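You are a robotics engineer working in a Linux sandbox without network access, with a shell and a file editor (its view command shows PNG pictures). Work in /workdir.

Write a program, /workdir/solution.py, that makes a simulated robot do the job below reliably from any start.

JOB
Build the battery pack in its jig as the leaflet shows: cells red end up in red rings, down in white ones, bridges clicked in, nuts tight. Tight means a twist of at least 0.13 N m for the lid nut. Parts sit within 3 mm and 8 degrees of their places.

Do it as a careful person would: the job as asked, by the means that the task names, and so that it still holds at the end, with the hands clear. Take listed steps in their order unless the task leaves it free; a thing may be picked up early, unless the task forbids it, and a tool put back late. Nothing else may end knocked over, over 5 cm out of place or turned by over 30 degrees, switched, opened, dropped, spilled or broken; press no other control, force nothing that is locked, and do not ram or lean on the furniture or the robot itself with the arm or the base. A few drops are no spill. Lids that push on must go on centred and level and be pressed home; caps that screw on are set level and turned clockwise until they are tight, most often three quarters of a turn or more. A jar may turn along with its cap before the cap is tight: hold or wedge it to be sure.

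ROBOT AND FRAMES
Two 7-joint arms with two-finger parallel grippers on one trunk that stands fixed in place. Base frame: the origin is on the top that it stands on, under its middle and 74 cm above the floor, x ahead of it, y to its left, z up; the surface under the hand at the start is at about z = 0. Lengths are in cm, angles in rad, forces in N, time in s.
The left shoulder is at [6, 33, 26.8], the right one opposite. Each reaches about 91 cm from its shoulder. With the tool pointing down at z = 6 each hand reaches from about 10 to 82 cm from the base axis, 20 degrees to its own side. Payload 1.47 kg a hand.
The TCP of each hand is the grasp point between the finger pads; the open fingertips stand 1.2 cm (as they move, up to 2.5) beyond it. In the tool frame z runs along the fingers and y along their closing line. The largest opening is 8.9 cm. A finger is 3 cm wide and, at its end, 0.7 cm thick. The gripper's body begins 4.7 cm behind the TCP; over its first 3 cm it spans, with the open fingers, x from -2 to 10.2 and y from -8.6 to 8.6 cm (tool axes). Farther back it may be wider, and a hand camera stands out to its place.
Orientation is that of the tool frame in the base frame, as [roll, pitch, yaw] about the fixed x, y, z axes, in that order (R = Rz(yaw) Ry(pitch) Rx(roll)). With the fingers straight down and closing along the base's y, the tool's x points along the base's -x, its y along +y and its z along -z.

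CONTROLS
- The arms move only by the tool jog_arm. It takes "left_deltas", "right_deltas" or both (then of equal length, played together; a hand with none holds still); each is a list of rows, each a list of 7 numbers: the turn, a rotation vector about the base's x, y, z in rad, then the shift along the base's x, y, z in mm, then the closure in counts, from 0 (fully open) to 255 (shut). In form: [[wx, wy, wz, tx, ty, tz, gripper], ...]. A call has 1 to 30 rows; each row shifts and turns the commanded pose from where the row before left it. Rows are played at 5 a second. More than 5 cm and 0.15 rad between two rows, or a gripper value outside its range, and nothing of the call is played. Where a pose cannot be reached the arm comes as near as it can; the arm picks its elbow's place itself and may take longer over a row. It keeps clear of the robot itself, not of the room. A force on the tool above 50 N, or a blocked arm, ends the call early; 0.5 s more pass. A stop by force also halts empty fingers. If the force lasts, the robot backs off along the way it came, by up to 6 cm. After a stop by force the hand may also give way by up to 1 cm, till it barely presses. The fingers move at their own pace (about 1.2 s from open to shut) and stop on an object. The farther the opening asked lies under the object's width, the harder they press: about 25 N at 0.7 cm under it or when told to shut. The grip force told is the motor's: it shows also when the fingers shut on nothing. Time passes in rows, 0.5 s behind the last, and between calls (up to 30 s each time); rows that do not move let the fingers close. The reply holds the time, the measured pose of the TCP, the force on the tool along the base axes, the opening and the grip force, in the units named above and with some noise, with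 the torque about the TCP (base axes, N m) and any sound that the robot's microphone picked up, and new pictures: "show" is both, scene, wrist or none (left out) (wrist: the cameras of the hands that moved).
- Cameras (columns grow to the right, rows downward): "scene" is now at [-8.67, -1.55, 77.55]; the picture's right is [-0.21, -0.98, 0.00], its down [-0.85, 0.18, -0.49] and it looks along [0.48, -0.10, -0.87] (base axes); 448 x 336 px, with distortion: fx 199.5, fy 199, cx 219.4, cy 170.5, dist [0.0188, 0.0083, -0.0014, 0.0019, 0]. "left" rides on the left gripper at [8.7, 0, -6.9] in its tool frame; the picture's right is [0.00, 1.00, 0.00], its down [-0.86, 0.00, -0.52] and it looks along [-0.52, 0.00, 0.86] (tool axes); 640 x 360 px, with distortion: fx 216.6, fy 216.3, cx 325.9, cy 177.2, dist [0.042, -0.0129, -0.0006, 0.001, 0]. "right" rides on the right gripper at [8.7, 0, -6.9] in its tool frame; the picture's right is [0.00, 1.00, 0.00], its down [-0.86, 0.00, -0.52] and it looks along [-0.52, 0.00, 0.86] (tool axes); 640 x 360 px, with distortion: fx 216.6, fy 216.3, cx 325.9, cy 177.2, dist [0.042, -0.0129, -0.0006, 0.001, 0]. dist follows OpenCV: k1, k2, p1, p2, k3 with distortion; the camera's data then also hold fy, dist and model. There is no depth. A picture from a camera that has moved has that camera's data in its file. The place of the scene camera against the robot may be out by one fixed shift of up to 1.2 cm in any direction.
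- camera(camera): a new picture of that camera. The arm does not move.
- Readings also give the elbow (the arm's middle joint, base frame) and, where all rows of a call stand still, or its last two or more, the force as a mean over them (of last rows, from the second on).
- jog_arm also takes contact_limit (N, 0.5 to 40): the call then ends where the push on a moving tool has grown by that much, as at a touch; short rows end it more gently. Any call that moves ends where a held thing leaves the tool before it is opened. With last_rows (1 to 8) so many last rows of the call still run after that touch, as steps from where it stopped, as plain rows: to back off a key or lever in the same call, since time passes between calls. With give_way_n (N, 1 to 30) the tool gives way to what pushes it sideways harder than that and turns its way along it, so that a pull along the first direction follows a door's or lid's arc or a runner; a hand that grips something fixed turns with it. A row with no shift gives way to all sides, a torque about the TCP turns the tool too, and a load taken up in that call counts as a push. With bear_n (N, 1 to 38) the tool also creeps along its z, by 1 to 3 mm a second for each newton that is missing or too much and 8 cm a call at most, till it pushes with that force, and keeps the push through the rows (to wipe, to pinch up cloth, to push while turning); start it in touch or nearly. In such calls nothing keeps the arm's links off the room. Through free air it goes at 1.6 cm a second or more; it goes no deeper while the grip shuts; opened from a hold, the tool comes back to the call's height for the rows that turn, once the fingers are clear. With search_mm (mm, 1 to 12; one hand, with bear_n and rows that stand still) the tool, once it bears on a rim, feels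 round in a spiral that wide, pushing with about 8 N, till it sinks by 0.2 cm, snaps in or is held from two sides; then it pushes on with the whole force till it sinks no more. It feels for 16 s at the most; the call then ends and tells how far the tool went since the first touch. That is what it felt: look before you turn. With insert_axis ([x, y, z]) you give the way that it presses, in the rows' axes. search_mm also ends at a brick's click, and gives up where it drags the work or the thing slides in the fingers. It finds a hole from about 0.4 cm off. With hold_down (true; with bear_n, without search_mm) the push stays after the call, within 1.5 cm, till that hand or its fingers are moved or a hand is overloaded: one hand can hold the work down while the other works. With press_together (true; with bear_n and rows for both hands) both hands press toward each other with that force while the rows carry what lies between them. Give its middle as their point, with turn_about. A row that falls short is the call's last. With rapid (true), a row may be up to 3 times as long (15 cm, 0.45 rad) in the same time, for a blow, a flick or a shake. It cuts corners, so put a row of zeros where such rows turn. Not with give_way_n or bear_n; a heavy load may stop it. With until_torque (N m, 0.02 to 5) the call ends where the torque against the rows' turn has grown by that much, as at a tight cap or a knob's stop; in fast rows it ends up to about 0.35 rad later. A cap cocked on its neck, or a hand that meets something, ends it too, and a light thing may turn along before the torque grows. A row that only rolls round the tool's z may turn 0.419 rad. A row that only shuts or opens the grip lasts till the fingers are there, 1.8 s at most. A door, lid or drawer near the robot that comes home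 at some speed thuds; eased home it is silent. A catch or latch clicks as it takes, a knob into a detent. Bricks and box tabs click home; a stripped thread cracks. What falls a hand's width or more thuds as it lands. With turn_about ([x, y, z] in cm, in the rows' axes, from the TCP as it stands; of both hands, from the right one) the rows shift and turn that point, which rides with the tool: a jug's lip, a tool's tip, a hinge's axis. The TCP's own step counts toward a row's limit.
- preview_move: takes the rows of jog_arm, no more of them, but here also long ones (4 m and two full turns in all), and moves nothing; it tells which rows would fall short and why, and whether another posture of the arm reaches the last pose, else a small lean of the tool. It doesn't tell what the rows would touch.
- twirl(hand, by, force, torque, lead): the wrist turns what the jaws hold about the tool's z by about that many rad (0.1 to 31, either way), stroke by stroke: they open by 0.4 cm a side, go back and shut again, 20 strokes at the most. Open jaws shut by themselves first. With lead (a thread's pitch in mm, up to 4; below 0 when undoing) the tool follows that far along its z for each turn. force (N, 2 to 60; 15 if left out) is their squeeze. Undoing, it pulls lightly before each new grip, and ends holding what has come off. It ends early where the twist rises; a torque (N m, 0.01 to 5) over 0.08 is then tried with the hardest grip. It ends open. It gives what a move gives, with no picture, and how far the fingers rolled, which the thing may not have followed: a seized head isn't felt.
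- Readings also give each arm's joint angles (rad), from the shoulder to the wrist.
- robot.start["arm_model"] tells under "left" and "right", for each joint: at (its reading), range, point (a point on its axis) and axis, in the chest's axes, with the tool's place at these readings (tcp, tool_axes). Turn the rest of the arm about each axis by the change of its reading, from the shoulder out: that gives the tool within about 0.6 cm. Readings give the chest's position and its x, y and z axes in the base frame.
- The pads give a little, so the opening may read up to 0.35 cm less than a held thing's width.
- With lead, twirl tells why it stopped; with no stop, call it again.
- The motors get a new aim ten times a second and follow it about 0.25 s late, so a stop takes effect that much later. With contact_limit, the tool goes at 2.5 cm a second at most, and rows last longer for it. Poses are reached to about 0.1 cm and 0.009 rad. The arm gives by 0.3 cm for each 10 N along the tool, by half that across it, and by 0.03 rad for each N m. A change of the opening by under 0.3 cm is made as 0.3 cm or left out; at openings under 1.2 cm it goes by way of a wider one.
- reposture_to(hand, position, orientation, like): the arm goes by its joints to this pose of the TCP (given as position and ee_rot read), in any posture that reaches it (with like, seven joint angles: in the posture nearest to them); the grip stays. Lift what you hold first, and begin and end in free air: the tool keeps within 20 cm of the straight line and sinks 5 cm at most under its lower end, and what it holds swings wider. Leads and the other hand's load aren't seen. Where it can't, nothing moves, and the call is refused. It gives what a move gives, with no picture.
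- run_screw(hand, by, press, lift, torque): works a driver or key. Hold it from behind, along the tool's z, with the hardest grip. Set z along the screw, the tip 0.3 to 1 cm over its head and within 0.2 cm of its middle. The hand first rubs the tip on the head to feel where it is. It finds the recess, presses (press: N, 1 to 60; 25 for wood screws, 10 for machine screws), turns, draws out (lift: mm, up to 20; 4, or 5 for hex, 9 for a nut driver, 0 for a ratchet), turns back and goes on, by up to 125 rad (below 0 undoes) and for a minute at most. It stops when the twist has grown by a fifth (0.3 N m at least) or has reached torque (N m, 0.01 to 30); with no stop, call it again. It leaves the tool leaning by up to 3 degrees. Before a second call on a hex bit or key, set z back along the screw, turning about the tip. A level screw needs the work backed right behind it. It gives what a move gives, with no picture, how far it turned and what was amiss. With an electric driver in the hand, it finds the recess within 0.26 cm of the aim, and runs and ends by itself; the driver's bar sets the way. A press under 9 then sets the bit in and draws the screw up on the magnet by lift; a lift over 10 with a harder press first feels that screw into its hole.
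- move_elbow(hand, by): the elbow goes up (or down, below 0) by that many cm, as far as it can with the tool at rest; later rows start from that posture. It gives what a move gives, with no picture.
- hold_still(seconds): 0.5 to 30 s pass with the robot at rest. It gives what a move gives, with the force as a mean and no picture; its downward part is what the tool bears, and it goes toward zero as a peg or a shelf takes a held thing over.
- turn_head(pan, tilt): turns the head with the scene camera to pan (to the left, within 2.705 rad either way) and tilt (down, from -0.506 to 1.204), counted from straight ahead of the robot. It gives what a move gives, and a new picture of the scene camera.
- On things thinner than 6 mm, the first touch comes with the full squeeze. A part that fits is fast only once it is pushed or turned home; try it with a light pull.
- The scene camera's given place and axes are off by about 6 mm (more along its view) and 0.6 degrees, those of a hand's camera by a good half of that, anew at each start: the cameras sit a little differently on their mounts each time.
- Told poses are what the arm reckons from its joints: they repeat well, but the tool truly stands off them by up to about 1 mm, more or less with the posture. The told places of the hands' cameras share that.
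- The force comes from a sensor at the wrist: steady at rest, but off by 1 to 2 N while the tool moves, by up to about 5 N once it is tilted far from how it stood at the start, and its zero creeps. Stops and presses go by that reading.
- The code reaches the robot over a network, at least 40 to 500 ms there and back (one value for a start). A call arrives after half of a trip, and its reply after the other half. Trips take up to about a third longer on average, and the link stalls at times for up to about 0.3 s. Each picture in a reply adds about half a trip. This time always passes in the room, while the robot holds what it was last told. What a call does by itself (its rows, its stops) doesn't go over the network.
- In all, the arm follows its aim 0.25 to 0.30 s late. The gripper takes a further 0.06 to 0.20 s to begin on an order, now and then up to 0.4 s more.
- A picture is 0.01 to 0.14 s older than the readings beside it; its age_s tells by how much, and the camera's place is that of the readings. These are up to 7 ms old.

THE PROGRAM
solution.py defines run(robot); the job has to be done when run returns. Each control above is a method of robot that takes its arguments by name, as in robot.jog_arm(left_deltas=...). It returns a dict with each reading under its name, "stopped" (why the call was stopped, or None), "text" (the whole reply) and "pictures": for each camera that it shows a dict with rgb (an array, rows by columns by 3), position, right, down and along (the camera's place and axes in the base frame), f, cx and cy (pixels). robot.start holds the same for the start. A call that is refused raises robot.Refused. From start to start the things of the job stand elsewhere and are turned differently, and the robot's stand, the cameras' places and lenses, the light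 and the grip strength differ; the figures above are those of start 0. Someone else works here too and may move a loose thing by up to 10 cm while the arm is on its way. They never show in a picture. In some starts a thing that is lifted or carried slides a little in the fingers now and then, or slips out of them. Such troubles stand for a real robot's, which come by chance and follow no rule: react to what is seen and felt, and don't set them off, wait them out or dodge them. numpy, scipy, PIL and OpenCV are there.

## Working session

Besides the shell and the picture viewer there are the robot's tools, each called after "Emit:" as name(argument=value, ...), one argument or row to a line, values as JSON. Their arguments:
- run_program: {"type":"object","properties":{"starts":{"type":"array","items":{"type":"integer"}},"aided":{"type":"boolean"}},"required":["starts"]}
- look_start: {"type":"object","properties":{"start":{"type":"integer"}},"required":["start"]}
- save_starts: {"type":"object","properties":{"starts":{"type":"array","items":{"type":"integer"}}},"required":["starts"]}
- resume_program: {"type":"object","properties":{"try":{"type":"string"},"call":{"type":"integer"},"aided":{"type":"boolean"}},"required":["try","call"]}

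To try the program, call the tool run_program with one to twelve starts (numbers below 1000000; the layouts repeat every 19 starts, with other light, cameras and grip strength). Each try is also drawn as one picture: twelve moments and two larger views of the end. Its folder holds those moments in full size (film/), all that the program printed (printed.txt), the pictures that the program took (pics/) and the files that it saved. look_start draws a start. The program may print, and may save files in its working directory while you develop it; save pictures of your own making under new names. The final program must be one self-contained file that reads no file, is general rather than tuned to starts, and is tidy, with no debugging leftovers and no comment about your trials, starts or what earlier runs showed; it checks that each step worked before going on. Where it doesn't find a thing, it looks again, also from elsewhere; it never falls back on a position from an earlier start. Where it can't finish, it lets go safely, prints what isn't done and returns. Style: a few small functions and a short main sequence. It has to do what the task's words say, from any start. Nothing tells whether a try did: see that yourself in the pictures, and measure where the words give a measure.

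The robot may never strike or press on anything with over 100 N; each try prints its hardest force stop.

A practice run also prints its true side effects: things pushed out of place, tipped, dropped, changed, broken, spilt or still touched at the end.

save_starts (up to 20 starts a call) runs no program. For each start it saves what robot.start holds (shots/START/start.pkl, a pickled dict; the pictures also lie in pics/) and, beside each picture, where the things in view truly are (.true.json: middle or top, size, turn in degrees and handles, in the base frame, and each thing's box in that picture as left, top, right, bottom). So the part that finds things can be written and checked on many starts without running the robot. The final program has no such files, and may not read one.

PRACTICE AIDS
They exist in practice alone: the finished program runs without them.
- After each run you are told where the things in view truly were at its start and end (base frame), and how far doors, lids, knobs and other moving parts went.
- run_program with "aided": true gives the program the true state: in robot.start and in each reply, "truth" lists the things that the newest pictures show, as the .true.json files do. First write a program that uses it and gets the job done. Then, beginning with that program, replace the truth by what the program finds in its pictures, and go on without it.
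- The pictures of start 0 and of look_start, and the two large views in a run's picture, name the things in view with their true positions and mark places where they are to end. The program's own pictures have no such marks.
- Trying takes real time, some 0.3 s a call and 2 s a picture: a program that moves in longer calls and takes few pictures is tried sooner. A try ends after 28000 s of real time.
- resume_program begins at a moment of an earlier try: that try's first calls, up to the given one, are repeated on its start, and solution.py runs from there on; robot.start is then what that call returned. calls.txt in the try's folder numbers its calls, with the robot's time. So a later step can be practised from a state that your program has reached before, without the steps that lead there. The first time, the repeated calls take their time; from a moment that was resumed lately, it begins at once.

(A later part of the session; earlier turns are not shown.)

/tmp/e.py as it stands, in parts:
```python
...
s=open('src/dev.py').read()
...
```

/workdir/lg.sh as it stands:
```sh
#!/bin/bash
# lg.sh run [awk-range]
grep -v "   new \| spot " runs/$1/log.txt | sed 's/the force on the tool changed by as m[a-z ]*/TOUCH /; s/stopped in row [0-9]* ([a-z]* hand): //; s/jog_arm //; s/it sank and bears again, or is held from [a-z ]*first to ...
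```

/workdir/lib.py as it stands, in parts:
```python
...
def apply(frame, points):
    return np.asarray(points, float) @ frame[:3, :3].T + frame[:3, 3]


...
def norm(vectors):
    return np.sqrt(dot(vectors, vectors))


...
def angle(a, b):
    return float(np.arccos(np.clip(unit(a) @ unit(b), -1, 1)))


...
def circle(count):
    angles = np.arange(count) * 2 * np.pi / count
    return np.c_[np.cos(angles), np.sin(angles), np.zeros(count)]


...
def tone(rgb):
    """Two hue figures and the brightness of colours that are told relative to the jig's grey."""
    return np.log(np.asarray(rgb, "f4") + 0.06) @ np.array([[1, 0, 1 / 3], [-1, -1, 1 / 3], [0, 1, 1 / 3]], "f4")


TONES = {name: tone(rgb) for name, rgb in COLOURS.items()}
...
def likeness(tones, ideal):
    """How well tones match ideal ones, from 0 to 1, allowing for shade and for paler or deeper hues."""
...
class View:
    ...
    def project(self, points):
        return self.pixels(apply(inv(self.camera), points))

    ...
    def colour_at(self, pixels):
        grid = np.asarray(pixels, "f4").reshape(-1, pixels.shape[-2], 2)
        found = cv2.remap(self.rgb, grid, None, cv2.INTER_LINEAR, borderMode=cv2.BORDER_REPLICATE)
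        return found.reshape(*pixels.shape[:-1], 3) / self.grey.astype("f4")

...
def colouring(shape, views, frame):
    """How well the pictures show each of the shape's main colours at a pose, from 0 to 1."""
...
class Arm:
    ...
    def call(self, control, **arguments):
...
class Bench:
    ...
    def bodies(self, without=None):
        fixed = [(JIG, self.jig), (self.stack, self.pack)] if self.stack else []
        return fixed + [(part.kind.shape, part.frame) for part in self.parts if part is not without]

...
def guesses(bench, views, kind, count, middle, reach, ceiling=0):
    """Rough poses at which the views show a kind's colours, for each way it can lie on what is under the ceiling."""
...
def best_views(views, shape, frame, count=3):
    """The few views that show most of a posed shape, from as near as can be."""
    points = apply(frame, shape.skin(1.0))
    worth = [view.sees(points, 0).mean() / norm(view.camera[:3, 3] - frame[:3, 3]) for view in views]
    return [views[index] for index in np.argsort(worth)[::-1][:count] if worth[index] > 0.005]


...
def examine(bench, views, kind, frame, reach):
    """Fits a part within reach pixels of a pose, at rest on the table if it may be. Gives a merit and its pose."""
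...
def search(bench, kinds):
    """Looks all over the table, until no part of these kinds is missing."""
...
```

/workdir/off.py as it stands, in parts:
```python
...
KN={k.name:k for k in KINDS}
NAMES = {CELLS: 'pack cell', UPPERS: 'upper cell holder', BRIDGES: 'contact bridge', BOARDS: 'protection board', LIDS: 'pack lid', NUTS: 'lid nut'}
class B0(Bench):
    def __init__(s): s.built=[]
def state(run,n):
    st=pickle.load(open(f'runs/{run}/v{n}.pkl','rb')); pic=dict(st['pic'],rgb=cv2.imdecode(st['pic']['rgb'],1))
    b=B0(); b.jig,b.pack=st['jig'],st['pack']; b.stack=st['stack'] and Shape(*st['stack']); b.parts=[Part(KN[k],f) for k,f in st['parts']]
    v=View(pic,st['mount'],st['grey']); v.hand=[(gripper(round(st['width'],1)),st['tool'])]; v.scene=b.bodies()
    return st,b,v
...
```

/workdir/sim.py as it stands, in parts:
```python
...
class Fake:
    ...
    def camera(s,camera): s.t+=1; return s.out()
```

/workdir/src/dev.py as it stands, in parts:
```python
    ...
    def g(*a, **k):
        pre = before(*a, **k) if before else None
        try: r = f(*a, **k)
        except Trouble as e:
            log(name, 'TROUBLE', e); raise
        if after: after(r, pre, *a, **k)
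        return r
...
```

Emit:
run_program(
  starts=[99,88,94,78,92,93,1008,1012,1013,1018,1020,1021],
  aided=true,
)

```text
start 99: the program ran to its end; ended at 2019 s after 541 calls; force stops 0; side effects: none; picture: runs/019_start99/film.png
truly, at the start (base frame, cm): pack cell middle [21.8, 30.5, 4.1], turned -81.0 degrees; pack cell middle [22.3, 22.5, 4.1], turned -90.0 degrees; pack cell middle [22.3, 18.0, 4.1], turned -90.0 degrees; pack cell middle [27.8, 27.0, 4.1], turned -90.0 degrees; pack cell middle [27.8, 22.5, 4.1], turned -90.0 degrees; pack cell middle [27.8, 18.0, 4.1], turned -90.0 degrees; upper cell holder middle [35.7, 23.5, 2.1], turned -90.0 degrees; protection board middle [29.3, -11.5, 2.9], turned -90.0 degrees; pack lid middle [36.5, -11.5, 1.5], turned -90.0 degrees; contact bridge middle [16.0, -4.0, 1.2], turned -139.0 degrees; contact bridge middle [19.6, 2.9, 1.5], turned 178.0 degrees; contact bridge middle [15.7, -19.3, 1.2], turned 122.0 degrees; lid nut middle [34.9, 8.4, 1.5], turned 149.0 degrees; lid nut middle [34.8, -0.7, 1.5], turned 75.0 degrees; battery pack leaflet middle [57.3, 3.8, 13.3], turned -88.0 degrees; lower cell holder middle [28.5, 5.5, 6.1], turned -90.0 degrees
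truly, at the end (base frame, cm): pack cell middle [30.3, 5.5, 4.5], turned -169.0 degrees; pack cell middle [26.7, 2.9, 4.5], turned -1.0 degrees; pack cell middle [30.2, 2.9, 4.5], turned -121.0 degrees; pack cell middle [30.3, 8.1, 4.5], turned -107.0 degrees; pack cell middle [26.8, 8.1, 4.5], turned -120.0 degrees; pack cell middle [26.8, 5.6, 4.5], turned -91.0 degrees; upper cell holder middle [28.5, 5.5, 8.0], turned -90.0 degrees; protection board middle [28.5, 5.5, 10.3], turned -90.0 degrees; pack lid middle [28.5, 5.5, 10.1], turned -90.0 degrees; lid nut middle [36.6, -1.6, 1.5], turned 131.0 degrees; lid nut middle [28.5, 10.7, 11.6], turned -102.0 degrees; red work t-shirt middle [27.7, -41.2, 4.4], its own corners (two of the hem, then the upper outer ends) [[18.3, -42.0, 0.3], [28.7, -39.4, 0.2], [19.6, -53.7, 1.2], [20.9, -35.3, 0.1]], the middle of its top edge [38.6, -44.4, 0.4], 12% lying open; yellow bench cloth middle [48.8, 74.5, 2.4], its own corners [[55.2, 77.3, 0.2], [55.7, 68.5, 2.1], [42.9, 67.1, 1.4], [55.3, 85.6, 0.1]], 17% lying open
Trying again: stopped in row 4 (right hand): the held thing left the tool.
Trying again: the fingers missed a bridge.
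Trying again: the fingers missed a bridge.
Trying again: stopped in row 11 (right hand): the held thing left the tool.
Trying again: stopped in row 8 (right hand): the held thing left the tool.
Trying again: no nut was found.
Trying again: no nut was found.
Trying again: there is no way to take a nut.
Trying again: no nut was found.
Trying again: no nut was found.
Trying again: no nut was found.
Trying again: there is no way to take a nut.
Trying again: no nut was found.
Trying again: no nut was found.
Trying again: no nut was found.
Trying again: no nut was found.
Trying again: no nut was found.
Stopped because a nut could not be fitted. Not done: nut, tightening the nuts.
real 2834 built 13

start 88: the program ran to its end; ended at 841 s after 240 calls; force stops 0; side effects: none; picture: runs/019_start88/film.png
truly, at the start (base frame, cm): pack cell middle [22.0, 18.2, 4.1], turned 107.0 degrees; pack cell middle [22.3, 7.5, 4.1], turned -90.0 degrees; pack cell middle [22.3, 3.0, 4.1], turned -90.0 degrees; pack cell middle [27.8, 12.0, 4.1], turned -90.0 degrees; pack cell middle [27.8, 7.5, 4.1], turned -90.0 degrees; pack cell middle [27.8, 3.0, 4.1], turned -90.0 degrees; upper cell holder middle [37.3, 9.2, 2.1], turned 115.0 degrees; protection board middle [29.3, -26.5, 2.9], turned -90.0 degrees; pack lid middle [38.3, -34.8, 1.5], turned 96.0 degrees; contact bridge middle [19.7, -36.9, 1.5], turned -139.0 degrees; contact bridge middle [19.8, -14.3, 1.5], turned 16.0 degrees; contact bridge middle [7.2, -7.5, 0.7], turned 27.0 degrees; lid nut middle [38.1, -19.6, 1.5], turned -75.0 degrees; lid nut middle [36.6, -25.7, 1.5], turned 165.0 degrees; battery pack leaflet middle [55.2, -21.1, 13.3], turned -88.0 degrees; lower cell holder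 middle [28.5, -9.5, 6.1], turned -90.0 degrees
truly, at the end (base frame, cm): pack cell middle [26.8, -12.1, 4.5], turned -91.0 degrees; pack cell middle [26.8, -9.6, 4.5], turned -118.0 degrees; pack cell middle [26.8, -6.9, 4.5], turned -104.0 degrees; pack cell middle [30.3, -12.2, 4.4], turned -105.0 degrees; upper cell holder middle [28.6, -9.6, 7.9], turned 90.0 degrees; protection board middle [28.6, -9.5, 10.3], turned -90.0 degrees; pack lid middle [28.6, -9.5, 10.1], turned -90.0 degrees; contact bridge middle [28.6, -12.2, 8.4], turned -90.0 degrees; contact bridge middle [28.6, -9.6, 8.4], turned 90.0 degrees; contact bridge middle [28.6, -7.0, 8.4], turned 90.0 degrees; lid nut middle [28.5, -4.3, 11.5], turned 14.0 degrees; lid nut middle [28.5, -14.7, 11.5], turned 62.0 degrees; battery pack leaflet middle [55.2, -21.1, 13.3], turned -88.0 degrees; red work t-shirt middle [27.7, -56.2, 4.4], its own corners (two of the hem, then the upper outer ends) [[18.3, -57.0, 0.3], [28.7, -54.4, 0.2], [19.6, -68.7, 1.2], [20.9, -50.3, 0.1]], the middle of its top edge [38.6, -59.4, 0.4], 12% lying open; yellow bench cloth middle [48.8, 59.5, 2.4], its own corners [[55.2, 62.3, 0.2], [55.7, 53.5, 2.1], [42.9, 52.1, 1.4], [55.3, 70.6, 0.1]], 17% lying open
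The pack is built.
real 1737 built 14

start 94: the program ran to its end; ended at 945 s after 263 calls; force stops 0; side effects: none; picture: runs/019_start94/film.png
truly, at the start (base frame, cm): pack cell middle [26.3, 30.3, 4.1], turned 65.0 degrees; pack cell middle [27.3, 17.5, 4.1], turned -90.0 degrees; pack cell middle [27.3, 13.0, 4.1], turned -90.0 degrees; pack cell middle [32.8, 22.0, 4.1], turned -90.0 degrees; pack cell middle [32.8, 17.5, 4.1], turned -90.0 degrees; pack cell middle [32.8, 13.0, 4.1], turned -90.0 degrees; upper cell holder middle [42.1, 15.4, 2.1], turned 127.0 degrees; protection board middle [34.3, -16.5, 2.9], turned -90.0 degrees; pack lid middle [41.5, -16.5, 1.5], turned -90.0 degrees; contact bridge middle [14.5, -14.0, 0.7], turned -29.0 degrees; contact bridge middle [20.0, -0.5, 0.7], turned -179.0 degrees; contact bridge middle [21.8, -23.9, 1.2], turned -68.0 degrees; lid nut middle [43.0, 2.7, 1.5], turned 86.0 degrees; lid nut middle [42.9, -5.3, 1.5], turned -56.0 degrees; lower cell holder middle [33.5, 0.5, 6.1], turned -90.0 degrees; battery assembly jig middle [33.5, 0.5, 1.1], turned -90.0 degrees
truly, at the end (base frame, cm): pack cell middle [35.3, 0.5, 4.4], turned -10.0 degrees; pack cell middle [35.3, 3.1, 4.4], turned -106.0 degrees; pack cell middle [31.8, -2.1, 4.5], turned -106.0 degrees; pack cell middle [35.3, -2.1, 4.4], turned -105.0 degrees; upper cell holder middle [33.6, 0.5, 7.9], turned 90.0 degrees; protection board middle [33.6, 0.5, 10.3], turned -90.0 degrees; pack lid middle [33.6, 0.5, 10.1], turned -90.0 degrees; contact bridge middle [33.6, -2.1, 8.4], turned -90.0 degrees; lid nut middle [33.6, -4.7, 11.5], turned -33.0 degrees; lid nut middle [33.5, 5.7, 11.5], turned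 -26.0 degrees; red work t-shirt middle [32.7, -46.2, 4.4], its own corners (two of the hem, then the upper outer ends) [[23.4, -47.0, 0.3], [33.7, -44.4, 0.2], [24.6, -58.7, 1.2], [25.9, -40.3, 0.1]], the middle of its top edge [43.6, -49.3, 0.4], 12% lying open
Trying again: there is no way to take a bridge.
The pack is built.
real 1898 built 14

start 78: the program ran to its end; ended at 851 s after 253 calls; force stops 0; side effects: none; picture: runs/019_start78/film.png
truly, at the start (base frame, cm): pack cell middle [19.0, 24.9, 0.9], turned 0.0 degrees; pack cell middle [22.3, 7.5, 4.1], turned -90.0 degrees; pack cell middle [22.3, 3.0, 4.1], turned -90.0 degrees; pack cell middle [27.8, 12.0, 4.1], turned -90.0 degrees; pack cell middle [27.8, 7.5, 4.1], turned -90.0 degrees; pack cell middle [27.8, 3.0, 4.1], turned -90.0 degrees; upper cell holder middle [37.4, 18.3, 2.1], turned -98.0 degrees; protection board middle [29.5, -38.3, 1.9], turned 93.0 degrees; pack lid middle [36.5, -26.5, 1.5], turned -90.0 degrees; contact bridge middle [19.9, -22.8, 1.5], turned -166.0 degrees; contact bridge middle [8.8, -13.7, 0.7], turned 134.0 degrees; contact bridge middle [24.4, -37.0, 1.5], turned 77.0 degrees; lid nut middle [34.6, -1.2, 1.5], turned -77.0 degrees; lid nut middle [35.1, -16.2, 1.5], turned -151.0 degrees; battery pack leaflet middle [55.8, -6.2, 13.3], turned -97.0 degrees; lower cell holder middle [28.5, -9.5, 6.1], turned -90.0 degrees
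truly, at the end (base frame, cm): pack cell middle [30.3, -9.5, 4.5], turned -92.0 degrees; pack cell middle [26.7, -12.1, 4.4], turned -92.0 degrees; pack cell middle [30.3, -6.9, 4.5], turned -106.0 degrees; pack cell middle [30.3, -12.1, 4.4], turned -105.0 degrees; upper cell holder middle [28.5, -9.5, 8.0], turned -90.0 degrees; protection board middle [28.5, -9.5, 10.3], turned -90.0 degrees; pack lid middle [28.5, -9.5, 10.1], turned -90.0 degrees; contact bridge middle [28.5, -9.5, 8.4], turned -90.0 degrees; contact bridge middle [28.5, -6.9, 8.4], turned 90.0 degrees; contact bridge middle [28.5, -12.1, 8.4], turned -90.0 degrees; lid nut middle [28.5, -14.7, 11.5], turned 149.0 degrees; lid nut middle [28.5, -4.3, 11.5], turned -7.0 degrees; red work t-shirt middle [27.7, -56.2, 4.4], its own corners (two of the hem, then the upper outer ends) [[18.3, -57.0, 0.3], [28.7, -54.4, 0.2], [19.6, -68.7, 1.2], [20.9, -50.3, 0.1]], the middle of its top edge [38.6, -59.4, 0.4], 12% lying open; yellow bench cloth middle [48.8, 59.5, 2.4], its own corners [[55.2, 62.3, 0.2], [55.7, 53.5, 2.1], [42.9, 52.1, 1.4], [55.3, 70.6, 0.1]], 17% lying open
The pack is built.
real 1713 built 14

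start 92: the program ran to its end; ended at 883 s after 262 calls; force stops 0; side effects: none; picture: runs/019_start92/film.png
truly, at the start (base frame, cm): pack cell middle [20.0, 26.6, 4.1], turned -64.0 degrees; pack cell middle [22.3, 22.5, 4.1], turned -90.0 degrees; pack cell middle [22.3, 18.0, 4.1], turned -90.0 degrees; pack cell middle [27.8, 27.0, 4.1], turned -90.0 degrees; pack cell middle [27.8, 22.5, 4.1], turned -90.0 degrees; pack cell middle [27.8, 18.0, 4.1], turned -90.0 degrees; upper cell holder middle [15.8, 11.2, 2.0], turned -171.0 degrees; protection board middle [29.3, -16.6, 2.8], turned -91.0 degrees; pack lid middle [36.5, -11.5, 1.5], turned -90.0 degrees; contact bridge middle [14.7, -13.9, 0.7], turned 19.0 degrees; contact bridge middle [25.9, -6.6, 1.5], turned -60.0 degrees; contact bridge middle [18.7, -20.3, 1.5], turned -41.0 degrees; lid nut middle [40.3, 8.1, 1.5], turned -93.0 degrees; lid nut middle [36.7, 2.9, 1.5], turned -90.0 degrees; battery pack leaflet middle [57.2, 4.4, 13.3], turned -93.0 degrees; lower cell holder middle [28.5, 5.5, 6.1], turned -90.0 degrees
truly, at the end (base frame, cm): pack cell middle [30.3, 5.4, 4.4], turned -141.0 degrees; pack cell middle [26.7, 2.9, 4.5], turned -1.0 degrees; pack cell middle [30.3, 2.8, 4.4], turned -119.0 degrees; pack cell middle [30.3, 8.1, 4.4], turned -104.0 degrees; upper cell holder middle [28.5, 5.5, 7.9], turned 90.0 degrees; protection board middle [28.6, 5.5, 10.3], turned -90.0 degrees; pack lid middle [28.6, 5.5, 10.1], turned -90.0 degrees; contact bridge middle [28.5, 2.9, 8.4], turned 90.0 degrees; lid nut middle [28.5, 10.7, 11.5], turned -26.0 degrees; lid nut middle [28.5, 0.3, 11.5], turned 151.0 degrees; red work t-shirt middle [27.7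, -41.2, 4.4], its own corners (two of the hem, then the upper outer ends) [[18.3, -42.0, 0.3], [28.7, -39.4, 0.2], [19.6, -53.7, 1.2], [20.9, -35.3, 0.1]], the middle of its top edge [38.6, -44.4, 0.4], 12% lying open; yellow bench cloth middle [48.8, 74.5, 2.4], its own corners [[55.2, 77.3, 0.2], [55.7, 68.5, 2.1], [42.9, 67.1, 1.4], [55.3, 85.6, 0.1]], 17% lying open
The pack is built.
real 1791 built 14

start 93: the program ran to its end; ended at 987 s after 295 calls; force stops 0; side effects: none; picture: runs/019_start93/film.png
truly, at the start (base frame, cm): pack cell middle [14.4, 9.5, 3.3], turned 157.0 degrees; pack cell middle [27.3, 7.5, 4.1], turned -90.0 degrees; pack cell middle [27.3, 3.0, 4.1], turned -90.0 degrees; pack cell middle [32.8, 12.0, 4.1], turned -90.0 degrees; pack cell middle [32.8, 7.5, 4.1], turned -90.0 degrees; pack cell middle [32.8, 3.0, 4.1], turned -90.0 degrees; upper cell holder middle [40.6, 13.4, 2.1], turned 109.0 degrees; protection board middle [34.3, -26.5, 2.9], turned -90.0 degrees; pack lid middle [43.4, -32.5, 1.5], turned -80.0 degrees; contact bridge middle [24.9, -11.0, 1.5], turned -50.0 degrees; contact bridge middle [27.9, -32.3, 1.5], turned -45.0 degrees; contact bridge middle [19.4, -30.2, 0.7], turned -157.0 degrees; lid nut middle [39.6, -3.8, 1.5], turned 153.0 degrees; lid nut middle [41.4, -18.0, 1.5], turned 30.0 degrees; lower cell holder middle [33.5, -9.5, 6.1], turned -90.0 degrees; battery assembly jig middle [33.5, -9.5, 1.1], turned -90.0 degrees
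truly, at the end (base frame, cm): pack cell middle [31.8, -12.0, 4.4], turned -89.0 degrees; pack cell middle [31.8, -9.4, 4.5], turned -90.0 degrees; pack cell middle [31.8, -6.8, 4.5], turned -106.0 degrees; pack cell middle [35.3, -12.0, 4.4], turned -106.0 degrees; upper cell holder middle [33.6, -9.4, 7.9], turned 90.0 degrees; protection board middle [33.6, -9.4, 10.3], turned -90.0 degrees; pack lid middle [33.6, -9.5, 10.1], turned -90.0 degrees; contact bridge middle [33.6, -9.4, 8.4], turned -90.0 degrees; contact bridge middle [33.6, -6.8, 8.4], turned -90.0 degrees; contact bridge middle [33.6, -12.0, 8.4], turned -90.0 degrees; lid nut middle [33.5, -14.7, 11.5], turned 31.0 degrees; lid nut middle [33.5, -4.3, 11.5], turned 127.0 degrees; red work t-shirt middle [32.7, -56.2, 4.4], its own corners (two of the hem, then the upper outer ends) [[23.4, -57.0, 0.3], [33.7, -54.4, 0.2], [24.6, -68.7, 1.2], [25.9, -50.3, 0.1]], the middle of its top edge [43.6, -59.3, 0.4], 12% lying open
Trying again: stopped in row 13 (left hand): the held thing left the tool.
Trying again: stopped in row 15 (right hand): the force on the tool changed by as much as was asked.
Trying again: stopped in row 14 (left hand): the force on the tool changed by as much as was asked.
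The pack is built.
real 1945 built 14

start 1008: the program ran to its end; ended at 648 s after 229 calls; force stops 0; side effects: none; picture: runs/019_start1008/film.png
truly, at the start (base frame, cm): pack cell middle [22.2, 15.3, 4.1], turned 105.0 degrees; pack cell middle [27.3, 7.5, 4.1], turned -90.0 degrees; pack cell middle [27.3, 3.0, 4.1], turned -90.0 degrees; pack cell middle [32.8, 12.0, 4.1], turned -90.0 degrees; pack cell middle [32.8, 7.5, 4.1], turned -90.0 degrees; pack cell middle [32.8, 3.0, 4.1], turned -90.0 degrees; upper cell holder middle [43.7, 16.8, 2.1], turned -175.0 degrees; protection board middle [34.3, -26.5, 2.9], turned -90.0 degrees; pack lid middle [42.1, -33.9, 1.5], turned -96.0 degrees; contact bridge middle [23.5, -17.4, 1.5], turned 42.0 degrees; contact bridge middle [7.5, -14.4, 0.7], turned -129.0 degrees; contact bridge middle [29.1, -35.0, 1.5], turned -28.0 degrees; lid nut middle [42.9, -6.2, 1.5], turned 158.0 degrees; lid nut middle [44.2, -15.9, 1.5], turned 116.0 degrees; lower cell holder middle [33.5, -9.5, 6.1], turned -90.0 degrees; battery assembly jig middle [33.5, -9.5, 1.1], turned -90.0 degrees
truly, at the end (base frame, cm): pack cell middle [35.3, -9.4, 4.5], turned 74.0 degrees; pack cell middle [31.8, -12.0, 4.5], turned -89.0 degrees; pack cell middle [35.3, -6.8, 4.5], turned -86.0 degrees; pack cell middle [31.8, -6.8, 4.5], turned -106.0 degrees; pack cell middle [35.3, -12.0, 4.5], turned -105.0 degrees; upper cell holder middle [33.6, -9.4, 8.0], turned -90.0 degrees; protection board middle [34.3, -26.5, 2.9], turned -90.0 degrees; pack lid middle [42.1, -33.9, 1.5], turned -96.0 degrees; contact bridge middle [33.6, -6.8, 8.4], turned 90.0 degrees; contact bridge middle [37.9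, 4.9, 1.5], turned -58.0 degrees; contact bridge middle [33.6, -9.4, 8.4], turned 90.0 degrees; lid nut middle [42.9, -6.2, 1.5], turned 158.0 degrees; lid nut middle [44.2, -15.9, 1.5], turned 116.0 degrees; red work t-shirt middle [32.7, -56.2, 4.4], its own corners (two of the hem, then the upper outer ends) [[23.4, -57.0, 0.3], [33.7, -54.4, 0.2], [24.6, -68.7, 1.2], [25.9, -50.3, 0.1]], the middle of its top edge [43.6, -59.3, 0.4], 12% lying open
Trying again: the held thing left the tool.
Trying again: the arm fell short of a pose.
Trying again: reposture_to was refused: it found no way there.
Trying again: the arm fell short of a pose.
Trying again: reposture_to was refused: it found no way there.
Trying again: reposture_to was refused: it found no way there.
Trying again: the arm fell short of a pose.
Trying again: reposture_to was refused: it found no way there.
Trying again: reposture_to was refused: it found no way there.
Trying again: the arm fell short of a pose.
Trying again: reposture_to was refused: it found no way there.
Trying again: reposture_to was refused: it found no way there.
Trying again: the arm fell short of a pose.
Trying again: reposture_to was refused: it found no way there.
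Trying again: the held thing left the tool.
Trying again: stopped in row 8 (right hand): the held thing left the tool.
Stopped because a bridge could not be fitted. Not done: lid, board, bridge, nut, tightening the nuts.
real 1090 built 9

start 1012: the program ran to its end; ended at 2077 s after 668 calls; force stops 0; side effects: none; picture: runs/019_start1012/film.png
truly, at the start (base frame, cm): pack cell middle [24.0, 11.6, 4.1], turned -124.0 degrees; pack cell middle [27.3, 7.5, 4.1], turned -90.0 degrees; pack cell middle [27.3, 3.0, 4.1], turned -90.0 degrees; pack cell middle [32.8, 12.0, 4.1], turned -90.0 degrees; pack cell middle [32.8, 7.5, 4.1], turned -90.0 degrees; pack cell middle [32.8, 3.0, 4.1], turned -90.0 degrees; upper cell holder middle [37.6, 20.7, 2.0], turned 150.0 degrees; protection board middle [34.3, -26.5, 2.9], turned -90.0 degrees; pack lid middle [43.2, -25.6, 1.5], turned -63.0 degrees; contact bridge middle [24.4, -16.9, 1.5], turned -84.0 degrees; contact bridge middle [25.9, -21.6, 1.5], turned -100.0 degrees; contact bridge middle [24.5, -10.6, 1.5], turned 74.0 degrees; lid nut middle [43.8, -5.1, 1.5], turned 162.0 degrees; lid nut middle [42.3, -14.7, 1.5], turned 101.0 degrees; battery pack leaflet middle [61.7, 0.5, 13.3], turned -88.0 degrees; lower cell holder middle [33.5, -9.5, 6.1], turned -90.0 degrees
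truly, at the end (base frame, cm): pack cell middle [35.3, -9.6, 4.5], turned -127.0 degrees; pack cell middle [31.8, -6.9, 4.5], turned -94.0 degrees; pack cell middle [35.2, -12.2, 4.5], turned 103.0 degrees; pack cell middle [31.7, -9.6, 4.5], turned -90.0 degrees; pack cell middle [31.7, -12.1, 4.5], turned -110.0 degrees; pack cell middle [35.3, -7.0, 4.5], turned -156.0 degrees; upper cell holder middle [33.5, -9.5, 7.9], turned -90.0 degrees; protection board middle [34.3, -26.6, 2.9], turned -90.0 degrees; pack lid middle [43.2, -25.7, 1.5], turned -63.0 degrees; contact bridge middle [40.9, 5.8, 1.5], turned -59.0 degrees; contact bridge middle [25.9, -21.7, 1.5], turned -100.0 degrees; contact bridge middle [24.9, -9.4, 1.5], turned 79.0 degrees; lid nut middle [43.8, -5.2, 1.5], turned 162.0 degrees; lid nut middle [42.3, -14.8, 1.5], turned 101.0 degrees; red work t-shirt middle [32.7, -56.2, 4.4], its own corners (two of the hem, then the upper outer ends) [[23.3, -57.0, 0.3], [33.7, -54.4, 0.2], [24.6, -68.7, 1.2], [25.9, -50.3, 0.1]], the middle of its top edge [43.6, -59.4, 0.4], 12% lying open
Trying again: the held thing left the tool.
Trying again: the held thing left the tool.
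Trying again: a upper holder did not go into its place.
Trying again: a upper holder is not seen in its place.
Trying again: a bridge did not go into its place.
Trying again: a bridge did not go into its place.
Trying again: a bridge did not go into its place.
Trying again: a bridge did not go into its place.
Trying again: a bridge did not go into its place.
Trying again: a bridge did not go into its place.
Trying again: a bridge did not go into its place.
Trying again: a bridge did not go into its place.
Trying again: a bridge did not go into its place.
Trying again: a bridge did not go into its place.
Trying again: a bridge did not go into its place.
Trying again: a bridge did not go into its place.
Trying again: a bridge did not go into its place.
Stopped because a bridge could not be fitted. Not done: lid, board, bridge, nut, tightening the nuts.
real 5167 built 7

start 1013: the program ran to its end; ended at 1117 s after 400 calls; force stops 0; side effects: none; picture: runs/019_start1013/film.png
truly, at the start (base frame, cm): pack cell middle [20.5, 12.4, 3.3], turned 21.0 degrees; pack cell middle [27.3, 7.5, 4.1], turned -90.0 degrees; pack cell middle [27.3, 3.0, 4.1], turned -90.0 degrees; pack cell middle [32.8, 12.0, 4.1], turned -90.0 degrees; pack cell middle [32.8, 7.5, 4.1], turned -90.0 degrees; pack cell middle [32.8, 3.0, 4.1], turned -90.0 degrees; upper cell holder middle [44.4, 6.0, 2.1], turned 91.0 degrees; protection board middle [34.3, -26.5, 2.9], turned -90.0 degrees; pack lid middle [42.2, -35.4, 1.4], turned 89.0 degrees; contact bridge middle [15.3, -19.1, 0.7], turned 71.0 degrees; contact bridge middle [23.8, -15.5, 1.5], turned 1.0 degrees; contact bridge middle [24.3, -9.6, 1.5], turned 72.0 degrees; lid nut middle [42.1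, -13.8, 1.5], turned 63.0 degrees; lid nut middle [40.2, -21.2, 1.5], turned -162.0 degrees; battery pack leaflet middle [60.8, -17.6, 13.3], turned -91.0 degrees; lower cell holder middle [33.5, -9.5, 6.1], turned -90.0 degrees
truly, at the end (base frame, cm): pack cell middle [31.8, -12.2, 4.5], turned -106.0 degrees; pack cell middle [35.3, -12.1, 4.5], turned -90.0 degrees; upper cell holder middle [33.5, -9.6, 8.0], turned 90.0 degrees; protection board middle [26.5, -10.2, 1.9], turned -88.0 degrees; pack lid middle [42.2, -35.4, 1.4], turned 89.0 degrees; contact bridge middle [33.5, -9.6, 8.4], turned 90.0 degrees; contact bridge middle [33.5, -7.0, 8.4], turned 91.0 degrees; contact bridge middle [33.5, -12.2, 8.4], turned -90.0 degrees; lid nut middle [42.1, -13.8, 1.5], turned 63.0 degrees; lid nut middle [40.2, -21.2, 1.5], turned -162.0 degrees; red work t-shirt middle [32.7, -56.2, 4.4], its own corners (two of the hem, then the upper outer ends) [[23.4, -57.0, 0.3], [33.7, -54.4, 0.2], [24.6, -68.7, 1.2], [25.9, -50.3, 0.1]], the middle of its top edge [43.6, -59.3, 0.4], 12% lying open; battery pack leaflet middle [60.8, -17.6, 13.3], turned -91.0 degrees
Trying again: the held thing left the tool.
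Trying again: the fingers missed a bridge.
Trying again: the held thing left the tool.
Trying again: the held thing left the tool.
Trying again: a board lies askew in the fingers.
Trying again: a board lies askew in the fingers.
Trying again: a board lies askew in the fingers.
Trying again: a board lies askew in the fingers.
Trying again: a board lies askew in the fingers.
Trying again: a board lies askew in the fingers.
Trying again: a board lies askew in the fingers.
Trying again: a board lies askew in the fingers.
Trying again: a board lies askew in the fingers.
Trying again: a board lies askew in the fingers.
Trying again: a board lies askew in the fingers.
Trying again: a board lies askew in the fingers.
Trying again: a board lies askew in the fingers.
Stopped because a board could not be fitted. Not done: lid, board, nut, tightening the nuts.
real 1692 built 10

start 1018: the program ran to its end; ended at 1116 s after 292 calls; force stops 0; side effects: none; picture: runs/019_start1018/film.png
truly, at the start (base frame, cm): pack cell middle [12.0, 20.2, 3.3], turned -12.0 degrees; pack cell middle [27.3, 17.5, 4.1], turned -90.0 degrees; pack cell middle [27.3, 13.0, 4.1], turned -90.0 degrees; pack cell middle [32.8, 22.0, 4.1], turned -90.0 degrees; pack cell middle [32.8, 17.5, 4.1], turned -90.0 degrees; pack cell middle [32.8, 13.0, 4.1], turned -90.0 degrees; upper cell holder middle [42.4, 22.7, 2.1], turned 80.0 degrees; protection board middle [34.3, -16.5, 2.9], turned -90.0 degrees; pack lid middle [41.5, -16.5, 1.5], turned -90.0 degrees; contact bridge middle [19.3, -20.1, 0.9], turned 106.0 degrees; contact bridge middle [24.1, -15.2, 1.5], turned 72.0 degrees; contact bridge middle [26.1, 2.7, 1.5], turned 170.0 degrees; lid nut middle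 [42.0, 7.3, 1.5], turned -93.0 degrees; lid nut middle [39.2, -7.1, 1.5], turned 99.0 degrees; battery pack leaflet middle [62.7, 0.3, 13.3], turned -89.0 degrees; lower cell holder middle [33.5, 0.5, 6.1], turned -90.0 degrees
truly, at the end (base frame, cm): pack cell middle [35.3, 0.6, 4.5], turned -19.0 degrees; pack cell middle [31.8, 3.2, 4.5], turned -104.0 degrees; pack cell middle [35.3, 3.2, 4.5], turned -103.0 degrees; pack cell middle [31.8, 0.6, 4.5], turned -106.0 degrees; pack cell middle [31.8, -2.0, 4.5], turned -104.0 degrees; pack cell middle [35.3, -2.0, 4.4], turned -104.0 degrees; upper cell holder middle [33.6, 0.6, 8.0], turned 90.0 degrees; protection board middle [33.6, 0.5, 10.4], turned -90.0 degrees; pack lid middle [33.6, 0.5, 10.2], turned -90.0 degrees; lid nut middle [33.5, 5.8, 11.7], turned 135.0 degrees; lid nut middle [33.5, -4.6, 11.4], turned -157.0 degrees; red work t-shirt middle [32.7, -46.2, 4.4], its own corners (two of the hem, then the upper outer ends) [[23.4, -47.0, 0.3], [33.7, -44.4, 0.2], [24.6, -58.7, 1.2], [25.9, -40.3, 0.1]], the middle of its top edge [43.6, -49.3, 0.4], 12% lying open
Trying again: the held thing left the tool.
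Trying again: reposture_to was refused: it found no way there.
Trying again: the held thing left the tool.
Trying again: the held thing left the tool.
The pack is built.
real 2056 built 14

start 1020: the program ran to its end; ended at 1477 s after 475 calls; force stops 0; side effects: none; picture: runs/019_start1020/film.png
truly, at the start (base frame, cm): pack cell middle [18.4, 17.1, 4.1], turned -127.0 degrees; pack cell middle [22.3, 7.5, 4.1], turned -90.0 degrees; pack cell middle [22.3, 3.0, 4.1], turned -90.0 degrees; pack cell middle [27.8, 12.0, 4.1], turned -90.0 degrees; pack cell middle [27.8, 7.5, 4.1], turned -90.0 degrees; pack cell middle [27.8, 3.0, 4.1], turned -90.0 degrees; upper cell holder middle [36.7, 10.9, 2.1], turned 172.0 degrees; protection board middle [27.5, -37.0, 1.9], turned 2.0 degrees; pack lid middle [37.2, -25.5, 1.5], turned 92.0 degrees; contact bridge middle [19.0, -15.9, 1.5], turned -6.0 degrees; contact bridge middle [18.4, -8.2, 1.5], turned -40.0 degrees; contact bridge middle [19.1, -31.4, 1.5], turned 57.0 degrees; lid nut middle [36.7, -6.9, 1.5], turned -90.0 degrees; lid nut middle [36.7, -12.1, 1.5], turned -90.0 degrees; battery pack leaflet middle [54.6, -17.6, 13.3], turned -95.0 degrees; lower cell holder middle [28.5, -9.5, 6.1], turned -90.0 degrees
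truly, at the end (base frame, cm): pack cell middle [30.3, -6.9, 4.5], turned -106.0 degrees; pack cell middle [26.8, -6.9, 4.5], turned -105.0 degrees; upper cell holder middle [28.5, -9.5, 8.0], turned 89.0 degrees; protection board middle [22.4, -9.8, 2.2], turned -85.0 degrees; pack lid middle [37.2, -25.5, 1.5], turned 92.0 degrees; contact bridge middle [28.5, -9.5, 8.4], turned -90.0 degrees; contact bridge middle [28.6, -6.9, 8.4], turned -91.0 degrees; contact bridge middle [28.5, -12.1, 8.4], turned -90.0 degrees; lid nut middle [36.7, -6.9, 1.5], turned -90.0 degrees; lid nut middle [36.7, -12.1, 1.5], turned -90.0 degrees; red work t-shirt middle [27.7, -56.2, 4.4], its own corners (two of the hem, then the upper outer ends) [[18.3, -57.0, 0.3], [28.7, -54.4, 0.2], [19.6, -68.7, 1.2], [20.9, -50.3, 0.1]], the middle of its top edge [38.6, -59.4, 0.4], 12% lying open; battery pack leaflet middle [54.6, -17.6, 13.3], turned -95.0 degrees; yellow bench cloth middle [48.8, 59.5, 2.4], its own corners [[55.2, 62.3, 0.2], [55.7, 53.5, 2.1], [42.9, 52.1, 1.4], [55.3, 70.6, 0.1]], 17% lying open
Trying again: the held thing left the tool.
Trying again: the held thing left the tool.
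Trying again: the held thing left the tool.
Trying again: there is no way to take a bridge.
Trying again: reposture_to was refused: it found no way there.
Trying again: the held thing left the tool.
Trying again: a board lies askew in the fingers.
Trying again: a board lies askew in the fingers.
Trying again: a board lies askew in the fingers.
Trying again: a board lies askew in the fingers.
Trying again: a board lies askew in the fingers.
Trying again: a board lies askew in the fingers.
Trying again: a board lies askew in the fingers.
Trying again: a board lies askew in the fingers.
Trying again: a board lies askew in the fingers.
Trying again: a board lies askew in the fingers.
Trying again: a board lies askew in the fingers.
Trying again: a board lies askew in the fingers.
Trying again: a board lies askew in the fingers.
Stopped because a board could not be fitted. Not done: lid, board, nut, tightening the nuts.
real 2219 built 10

start 1021: the program ran to its end; ended at 1910 s after 527 calls; force stops 0; side effects: none; picture: runs/019_start1021/film.png
truly, at the start (base frame, cm): pack cell middle [23.4, 14.7, 4.1], turned -96.0 degrees; pack cell middle [27.3, 12.5, 4.1], turned -90.0 degrees; pack cell middle [27.3, 8.0, 4.1], turned -90.0 degrees; pack cell middle [32.8, 17.0, 4.1], turned -90.0 degrees; pack cell middle [32.8, 12.5, 4.1], turned -90.0 degrees; pack cell middle [32.8, 8.0, 4.1], turned -90.0 degrees; upper cell holder middle [39.6, 17.8, 2.1], turned 88.0 degrees; protection board middle [34.3, -21.5, 2.9], turned -90.0 degrees; pack lid middle [35.7, -32.6, 1.5], turned 180.0 degrees; contact bridge middle [26.8, -4.3, 1.5], turned -155.0 degrees; contact bridge middle [27.3, -19.7, 1.5], turned -90.0 degrees; contact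 bridge middle [28.4, -24.6, 1.5], turned -9.0 degrees; lid nut middle [44.6, -1.5, 1.5], turned -8.0 degrees; lid nut middle [41.7, -7.1, 1.5], turned -90.0 degrees; battery pack leaflet middle [59.9, -0.8, 13.3], turned -91.0 degrees; lower cell holder middle [33.5, -4.5, 6.1], turned -90.0 degrees
truly, at the end (base frame, cm): pack cell middle [31.8, -7.1, 4.4], turned -106.0 degrees; pack cell middle [35.3, -7.1, 4.4], turned -106.0 degrees; upper cell holder middle [33.6, -4.5, 7.9], turned 90.0 degrees; protection board middle [33.6, -4.5, 10.3], turned -90.0 degrees; pack lid middle [33.6, -4.6, 10.1], turned -90.0 degrees; contact bridge middle [33.6, -7.1, 8.4], turned -90.0 degrees; lid nut middle [33.5, -9.7, 11.5], turned -126.0 degrees; lid nut middle [33.5, 0.7, 11.5], turned -61.0 degrees; red work t-shirt middle [32.7, -51.2, 4.4], its own corners (two of the hem, then the upper outer ends) [[23.3, -52.0, 0.3], [33.7, -49.4, 0.2], [24.6, -63.7, 1.2], [25.9, -45.3, 0.1]], the middle of its top edge [43.6, -54.4, 0.4], 12% lying open
Trying again: the held thing left the tool.
Trying again: the held thing left the tool.
Trying again: the held thing left the tool.
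Trying again: a bridge did not click in.
Trying again: stopped in row 19 (left hand): the held thing left the tool.
Trying again: a bridge did not click in.
Trying again: a bridge did not click in.
Trying again: the held thing left the tool.
Trying again: the held thing left the tool.
Trying again: the held thing left the tool.
The pack is built.
real 3106 built 14
```

```bash
cd /workdir
./lg.sh 019_start99 | awk '/SEATED True.*lid/{f=1} f' | grep -v "TROUBLE the held\|recover\|^.*search$" | cut -c1-170 | head -48
```

```text
 725.6 #243 SEATED True 0.82 0.98 lid [28.5 5.51 10.1 ] t0 y-90.1 err [0. 0.01 0. ] t0 y-90.0
 725.6 #243 plan right cost 1.4 g0.0 w2.18 lean 0,0 yaw -15,-0 from [34.74 -0.68 1.45]
 732.8 #244 refresh True [0.09 0.01] [0.59, 0.82, 0.84, 0.82] nut [34.83 -0.68 1.45] t0 y-0.8 err [ 0.03 0.02 -0.05] t0 y75.0
 738.9 #247 grip 2.21
 743.1 #249 inspect [-0.03 0.04 0. ] [ 0. 0.42 -0. ] [0.65, 0.66, 0.04, 0.06] nut [28.44 10.68 14.08] t0 y180.0 err [-0.06 -0.02 -0.02] t0 y90.0
 747.2 #252 line_up pack [28.46 5.5 ] -89.96 0.53 resid [-0.02 -0.01]
 748.3 #253 borne -0.23
 750.4 #254 right {'cl': 2.8} TOUCH [28.63 10.77 14.17] F [0.1 0.1 0.4] w 2.21
 750.4 #254 lower 0.51
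 752.2 #255 lead_in True 0.36 [ 0.9 -1.2 3.8]
 756.7 #258 borne -0.59
 758.6 #260 borne 2.11
 819.2 #262 right twirl {} None [28.63 10.73 13.84] F [0.2 0.3 0.3] w 3.28
 822.5 #264 SEATED True 0.89 0.91 nut [28.46 10.72 11.45] t0 y-90.0 err [-0.04 0.02 -0.15] t0 y-102.0
 822.5 #264 plan None
 822.5 #264 plan right cost 3.2 g1.8 w2.18 lean 0,0 yaw 16,-0 from [34.84 8.27 1.45]
 828.0 #265 refresh True [0.18 0.01] [0.53, 0.89, 0.91, 0.9] nut [34.91 8.44 1.45] t0 y1.2 err [ 0.01 0.04 -0.05] t0 y149.0
 834.2 #268 grip 2.16
 835.6 #269 set_down
 838.6 #270 right {} the held thing left the tool; the comm heard: thud [38.38 -6.63 14.72] F [0.1 0.6 0.4] w 0.0
 841.9 #272 regain
 871.2 #278 SEATED False 0.07 0.0 nut [28.47 0.28 11.45] t0 y-90.0 err [ -0.03 -10.42 -0.15] t0 y-102.0
 871.2 #278 plan right cost 1.4 g0.0 w2.18 lean 0,0 yaw -74,-60 from [37.32 -5.4 1.45]
 880.0 #279 refresh True [0.08 0. ] [0.27, 0.27, 0.88, 0.88] nut [37.34 -5.48 1.45] t0 y0.7 err [-0.06 0.02 -0.05] t0 y136.0
 888.0 #284 grip 2.21
 891.2 #286 right {} the held thing left the tool; the comma heard: thud [30.65 -0.99 16.37] F [0. 0.1 1.1] w 0.0
 894.5 #288 regain
 927.4 #296 SEATED False 0.06 0.0 nut [28.47 0.28 11.45] t0 y-90.0 err [ -0.03 -10.42 -0.15] t0 y-102.0
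 945.9 #300 travel TROUBLE the arm fell short of a pose
 956.7 #303 right reposture_to {} None [ 36.26 -20.64 22.62] F [ 0.3 0. -0.1] w 8.88
 978.1 #308 right reposture_to {} None [ 42.62 -42.36 40.08] F [0.2 0.1 0.3] w 8.88
 986.1 #310 attempt TROUBLE no nut was found
 990.0 #311 regain
1026.0 #319 SEATED False 0.07 0.0 nut [28.47 0.28 11.45] t0 y-90.0 err [ -0.03 -10.42 -0.15] t0 y-102.0
1045.2 #323 left reposture_to {} None [ 9.2 5.34 23.03] F [-0.6 0.1 0.7] w 8.88
1067.8 #329 left reposture_to {} None [ 15.16 -14.7 23. ] F [-0.7 0.1 0.5] w 8.88
1074.8 #332 left reposture_to {} None [27.25 47.31 22.56] F [-0.5 0.3 0.8] w 8.88
1076.4 #333 attempt TROUBLE no nut was found
1079.9 #334 regain
1117.5 #343 SEATED False 0.07 0.0 nut [28.47 0.28 11.45] t0 y-90.0 err [ -0.03 -10.42 -0.15] t0 y-102.0
1129.2 #346 left reposture_to {} None [35.91 33.21 22.49] F [-0.7 0.1 0.8] w 8.88
1138.2 #349 left reposture_to {} None [ 9.18 5.34 23.02] F [-0.5 0.2 0.9] w 8.88
1171.7 #357 left reposture_to {} None [27.3 47.32 22.54] F [-0.4 0.1 0.7] w 8.88
1173.3 #358 plan None
1173.3 #358 plan None
1173.3 #358 plan_handover None
1173.3 #358 plan None
1173.3 #358 attempt TROUBLE there is no way to take a nut
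```

```bash
cd /workdir && cat > t33.py <<'E'
"""t33 run kindname call.. : crops round the true place of a part of that kind that is not on the pack; merit of candidates"""
from off import *
import sys,glob,re
run,kn=sys.argv[1:3]; kind=KN[kn]; calls=[int(a) for a in sys.argv[3:]]
have=sorted(int(re.search(r'v(\d+)',f)[1]) for f in glob.glob(f'runs/{run}/v*.pkl')); have=[n for n in have if calls[0]<=n<=calls[-1]]
ims=[]
for n in have:
    st,b,v=state(run,n); T=[t for t in st['truth'] or [] if t['name']==NAMES[kind] and not (len(sys.argv)<6 and norm(np.array(t['centre'])[:2]-b.pack[:2,3])<5.6 and abs(t['tilt']%180)<3)]
    for t in T:
        c=v.project(np.array([t['centre']],float))[0]; d=norm(v.camera[:3,3]-t['centre']); h=np.clip(kind.shape.radius*216/d*1.8,25,150); S=110/h
        print(n,t['centre'],'tilt',t['tilt'],'yaw',t['yaw'],f'd {d:.0f}')
        im=cv2.warpAffine(np.clip(v.rgb[:,:,::-1],0,255).astype('u1'),np.array([[-S,0,110+S*c[0]],[0,-S,110+S*c[1]]]),(220,220),flags=cv2.INTER_CUBIC); cv2.putText(im,str(n),(3,14),0,.5,(0,255,255),1); ims.append(im)
ims=ims[:8]
while len(ims)%4: ims.append(np.zeros_like(ims[0]))
cv2.imwrite('v/a.png',np.vstack([np.hstack(ims[i:i+4]) for i in range(0,len(ims),4)]))
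E
sed -i 's/def __init__(s): s.built=\[\]/def __init__(s): s.built=[]; s.lost=[]/' off.py; python3 t33.py 019_start99 nut 289 306
```

```text
290 [36.6, -1.6, 1.5] tilt 180 yaw 131.0 d 24
292 [36.6, -1.6, 1.5] tilt 180 yaw 131.0 d 23
294 [36.6, -1.6, 1.5] tilt 180 yaw 131.0 d 33
296 [36.6, -1.6, 1.5] tilt 180 yaw 131.0 d 32
297 [36.6, -1.6, 1.5] tilt 180 yaw 131.0 d 37
298 [36.6, -1.6, 1.5] tilt 180 yaw 131.0 d 46
301 [36.6, -1.6, 1.5] tilt 180 yaw 131.0 d 30
304 [36.6, -1.6, 1.5] tilt 180 yaw 131.0 d 36
306 [36.6, -1.6, 1.5] tilt 180 yaw 131.0 d 28
```

View /workdir/v/a.png

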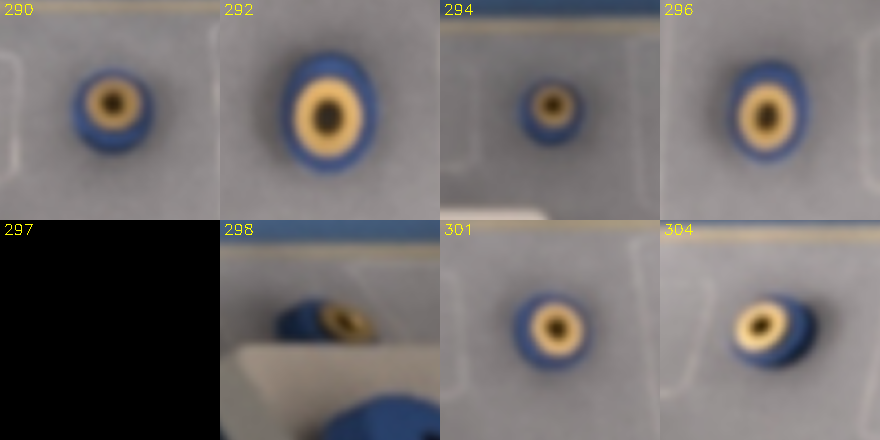

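```bash
cd /workdir && cat > t34.py <<'E'
from off import *
import sys
run,kn=sys.argv[1:3]; kind=KN[kn]; S=[state(run,int(n)) for n in sys.argv[3:]]; st,b,_=S[-1]; V=[s[2] for s in S]
b.parts=[p for p in b.parts if p.kind is not kind]
for v in V: v.scene=b.bodies()
T=[t for s in S for t in s[0]['truth'] if t['name']==NAMES[kind]]
import time; t0=time.time()
for ceiling in (0,):
  for f in guesses(b,V,kind,2,apply(b.jig,(0,-9,0)),(28,50),ceiling):
    m=apply(f,kind.shape.middle); t=min(T,key=lambda t:norm(m-t['centre'])); merit,g=examine(b,V,kind,f,6); m2=apply(g,kind.shape.middle)
    print(m,f't{np.degrees(angle(f[:3,2],Z)):.0f} d{norm(m-t["centre"]):.1f} -> {merit:.2f} col {colouring(kind.shape,best_views(V,kind.shape,g),g):.2f} t{np.degrees(angle(g[:3,2],Z)):.0f} d{norm(m2-t["centre"]):.2f} true t{t["tilt"]}')
print(time.time()-t0)
E
python3 t34.py 019_start99 nut 290 292 294 296; python3 - <<'E'
from off import *
for n in (290,292,294,296,301,304):
    st,b,v=state('019_start99',n); f=lambda r,z: np.median(v.colour_at(v.project(circle(16)*r+[36.6,-1.6,z])),0)
    print(n,'brass',f(.5,2.1),'blue',f(.92,1.65),likeness(tone(f(.5,2.1)),TONES['brass']).round(2),likeness(tone(f(.92,1.65)),TONES['blue']).round(2))
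E
```

```text
[ 41.207 -10.669   0.646] t0 d10.2 -> 0.21 col 0.96 t13 d10.26 true t180
[43.207 -8.169  0.646] t0 d9.4 -> 0.14 col 1.00 t0 d9.89 true t180
[43.457 -8.419  0.644] t180 d9.7 -> 0.00 col 0.01 t180 d9.65 true t180
[ 41.957 -14.419   0.644] t180 d13.9 -> 0.00 col 0.01 t180 d13.16 true t180
[40.353 -9.419  1.875] t90 d8.7 -> 0.02 col 0.19 t96 d9.16 true t180
[42.53  -8.61   1.075] t90 d9.2 -> 0.00 col 0.01 t90 d9.33 true t180
[40.811 -9.419  1.075] t90 d8.9 -> 0.00 col 0.01 t90 d9.53 true t180
[42.75  -8.376  1.075] t90 d9.2 -> 0.00 col 0.01 t90 d8.59 true t180
2.054635763168335
290 brass [0.955 0.793 0.569] blue [0.465 0.554 0.698] 0.35 0.2
292 brass [1.435 1.189 0.736] blue [0.485 0.582 0.832] 0.7 0.36
294 brass [0.827 0.702 0.565] blue [0.51  0.539 0.658] 0.14 0.08
296 brass [1.294 1.094 0.738] blue [0.575 0.638 0.796] 0.55 0.17
301 brass [1.292 1.095 0.781] blue [0.576 0.608 0.791] 0.41 0.13
304 brass [1.385 1.208 0.893] blue [0.608 0.657 0.8  ] 0.28 0.13
```

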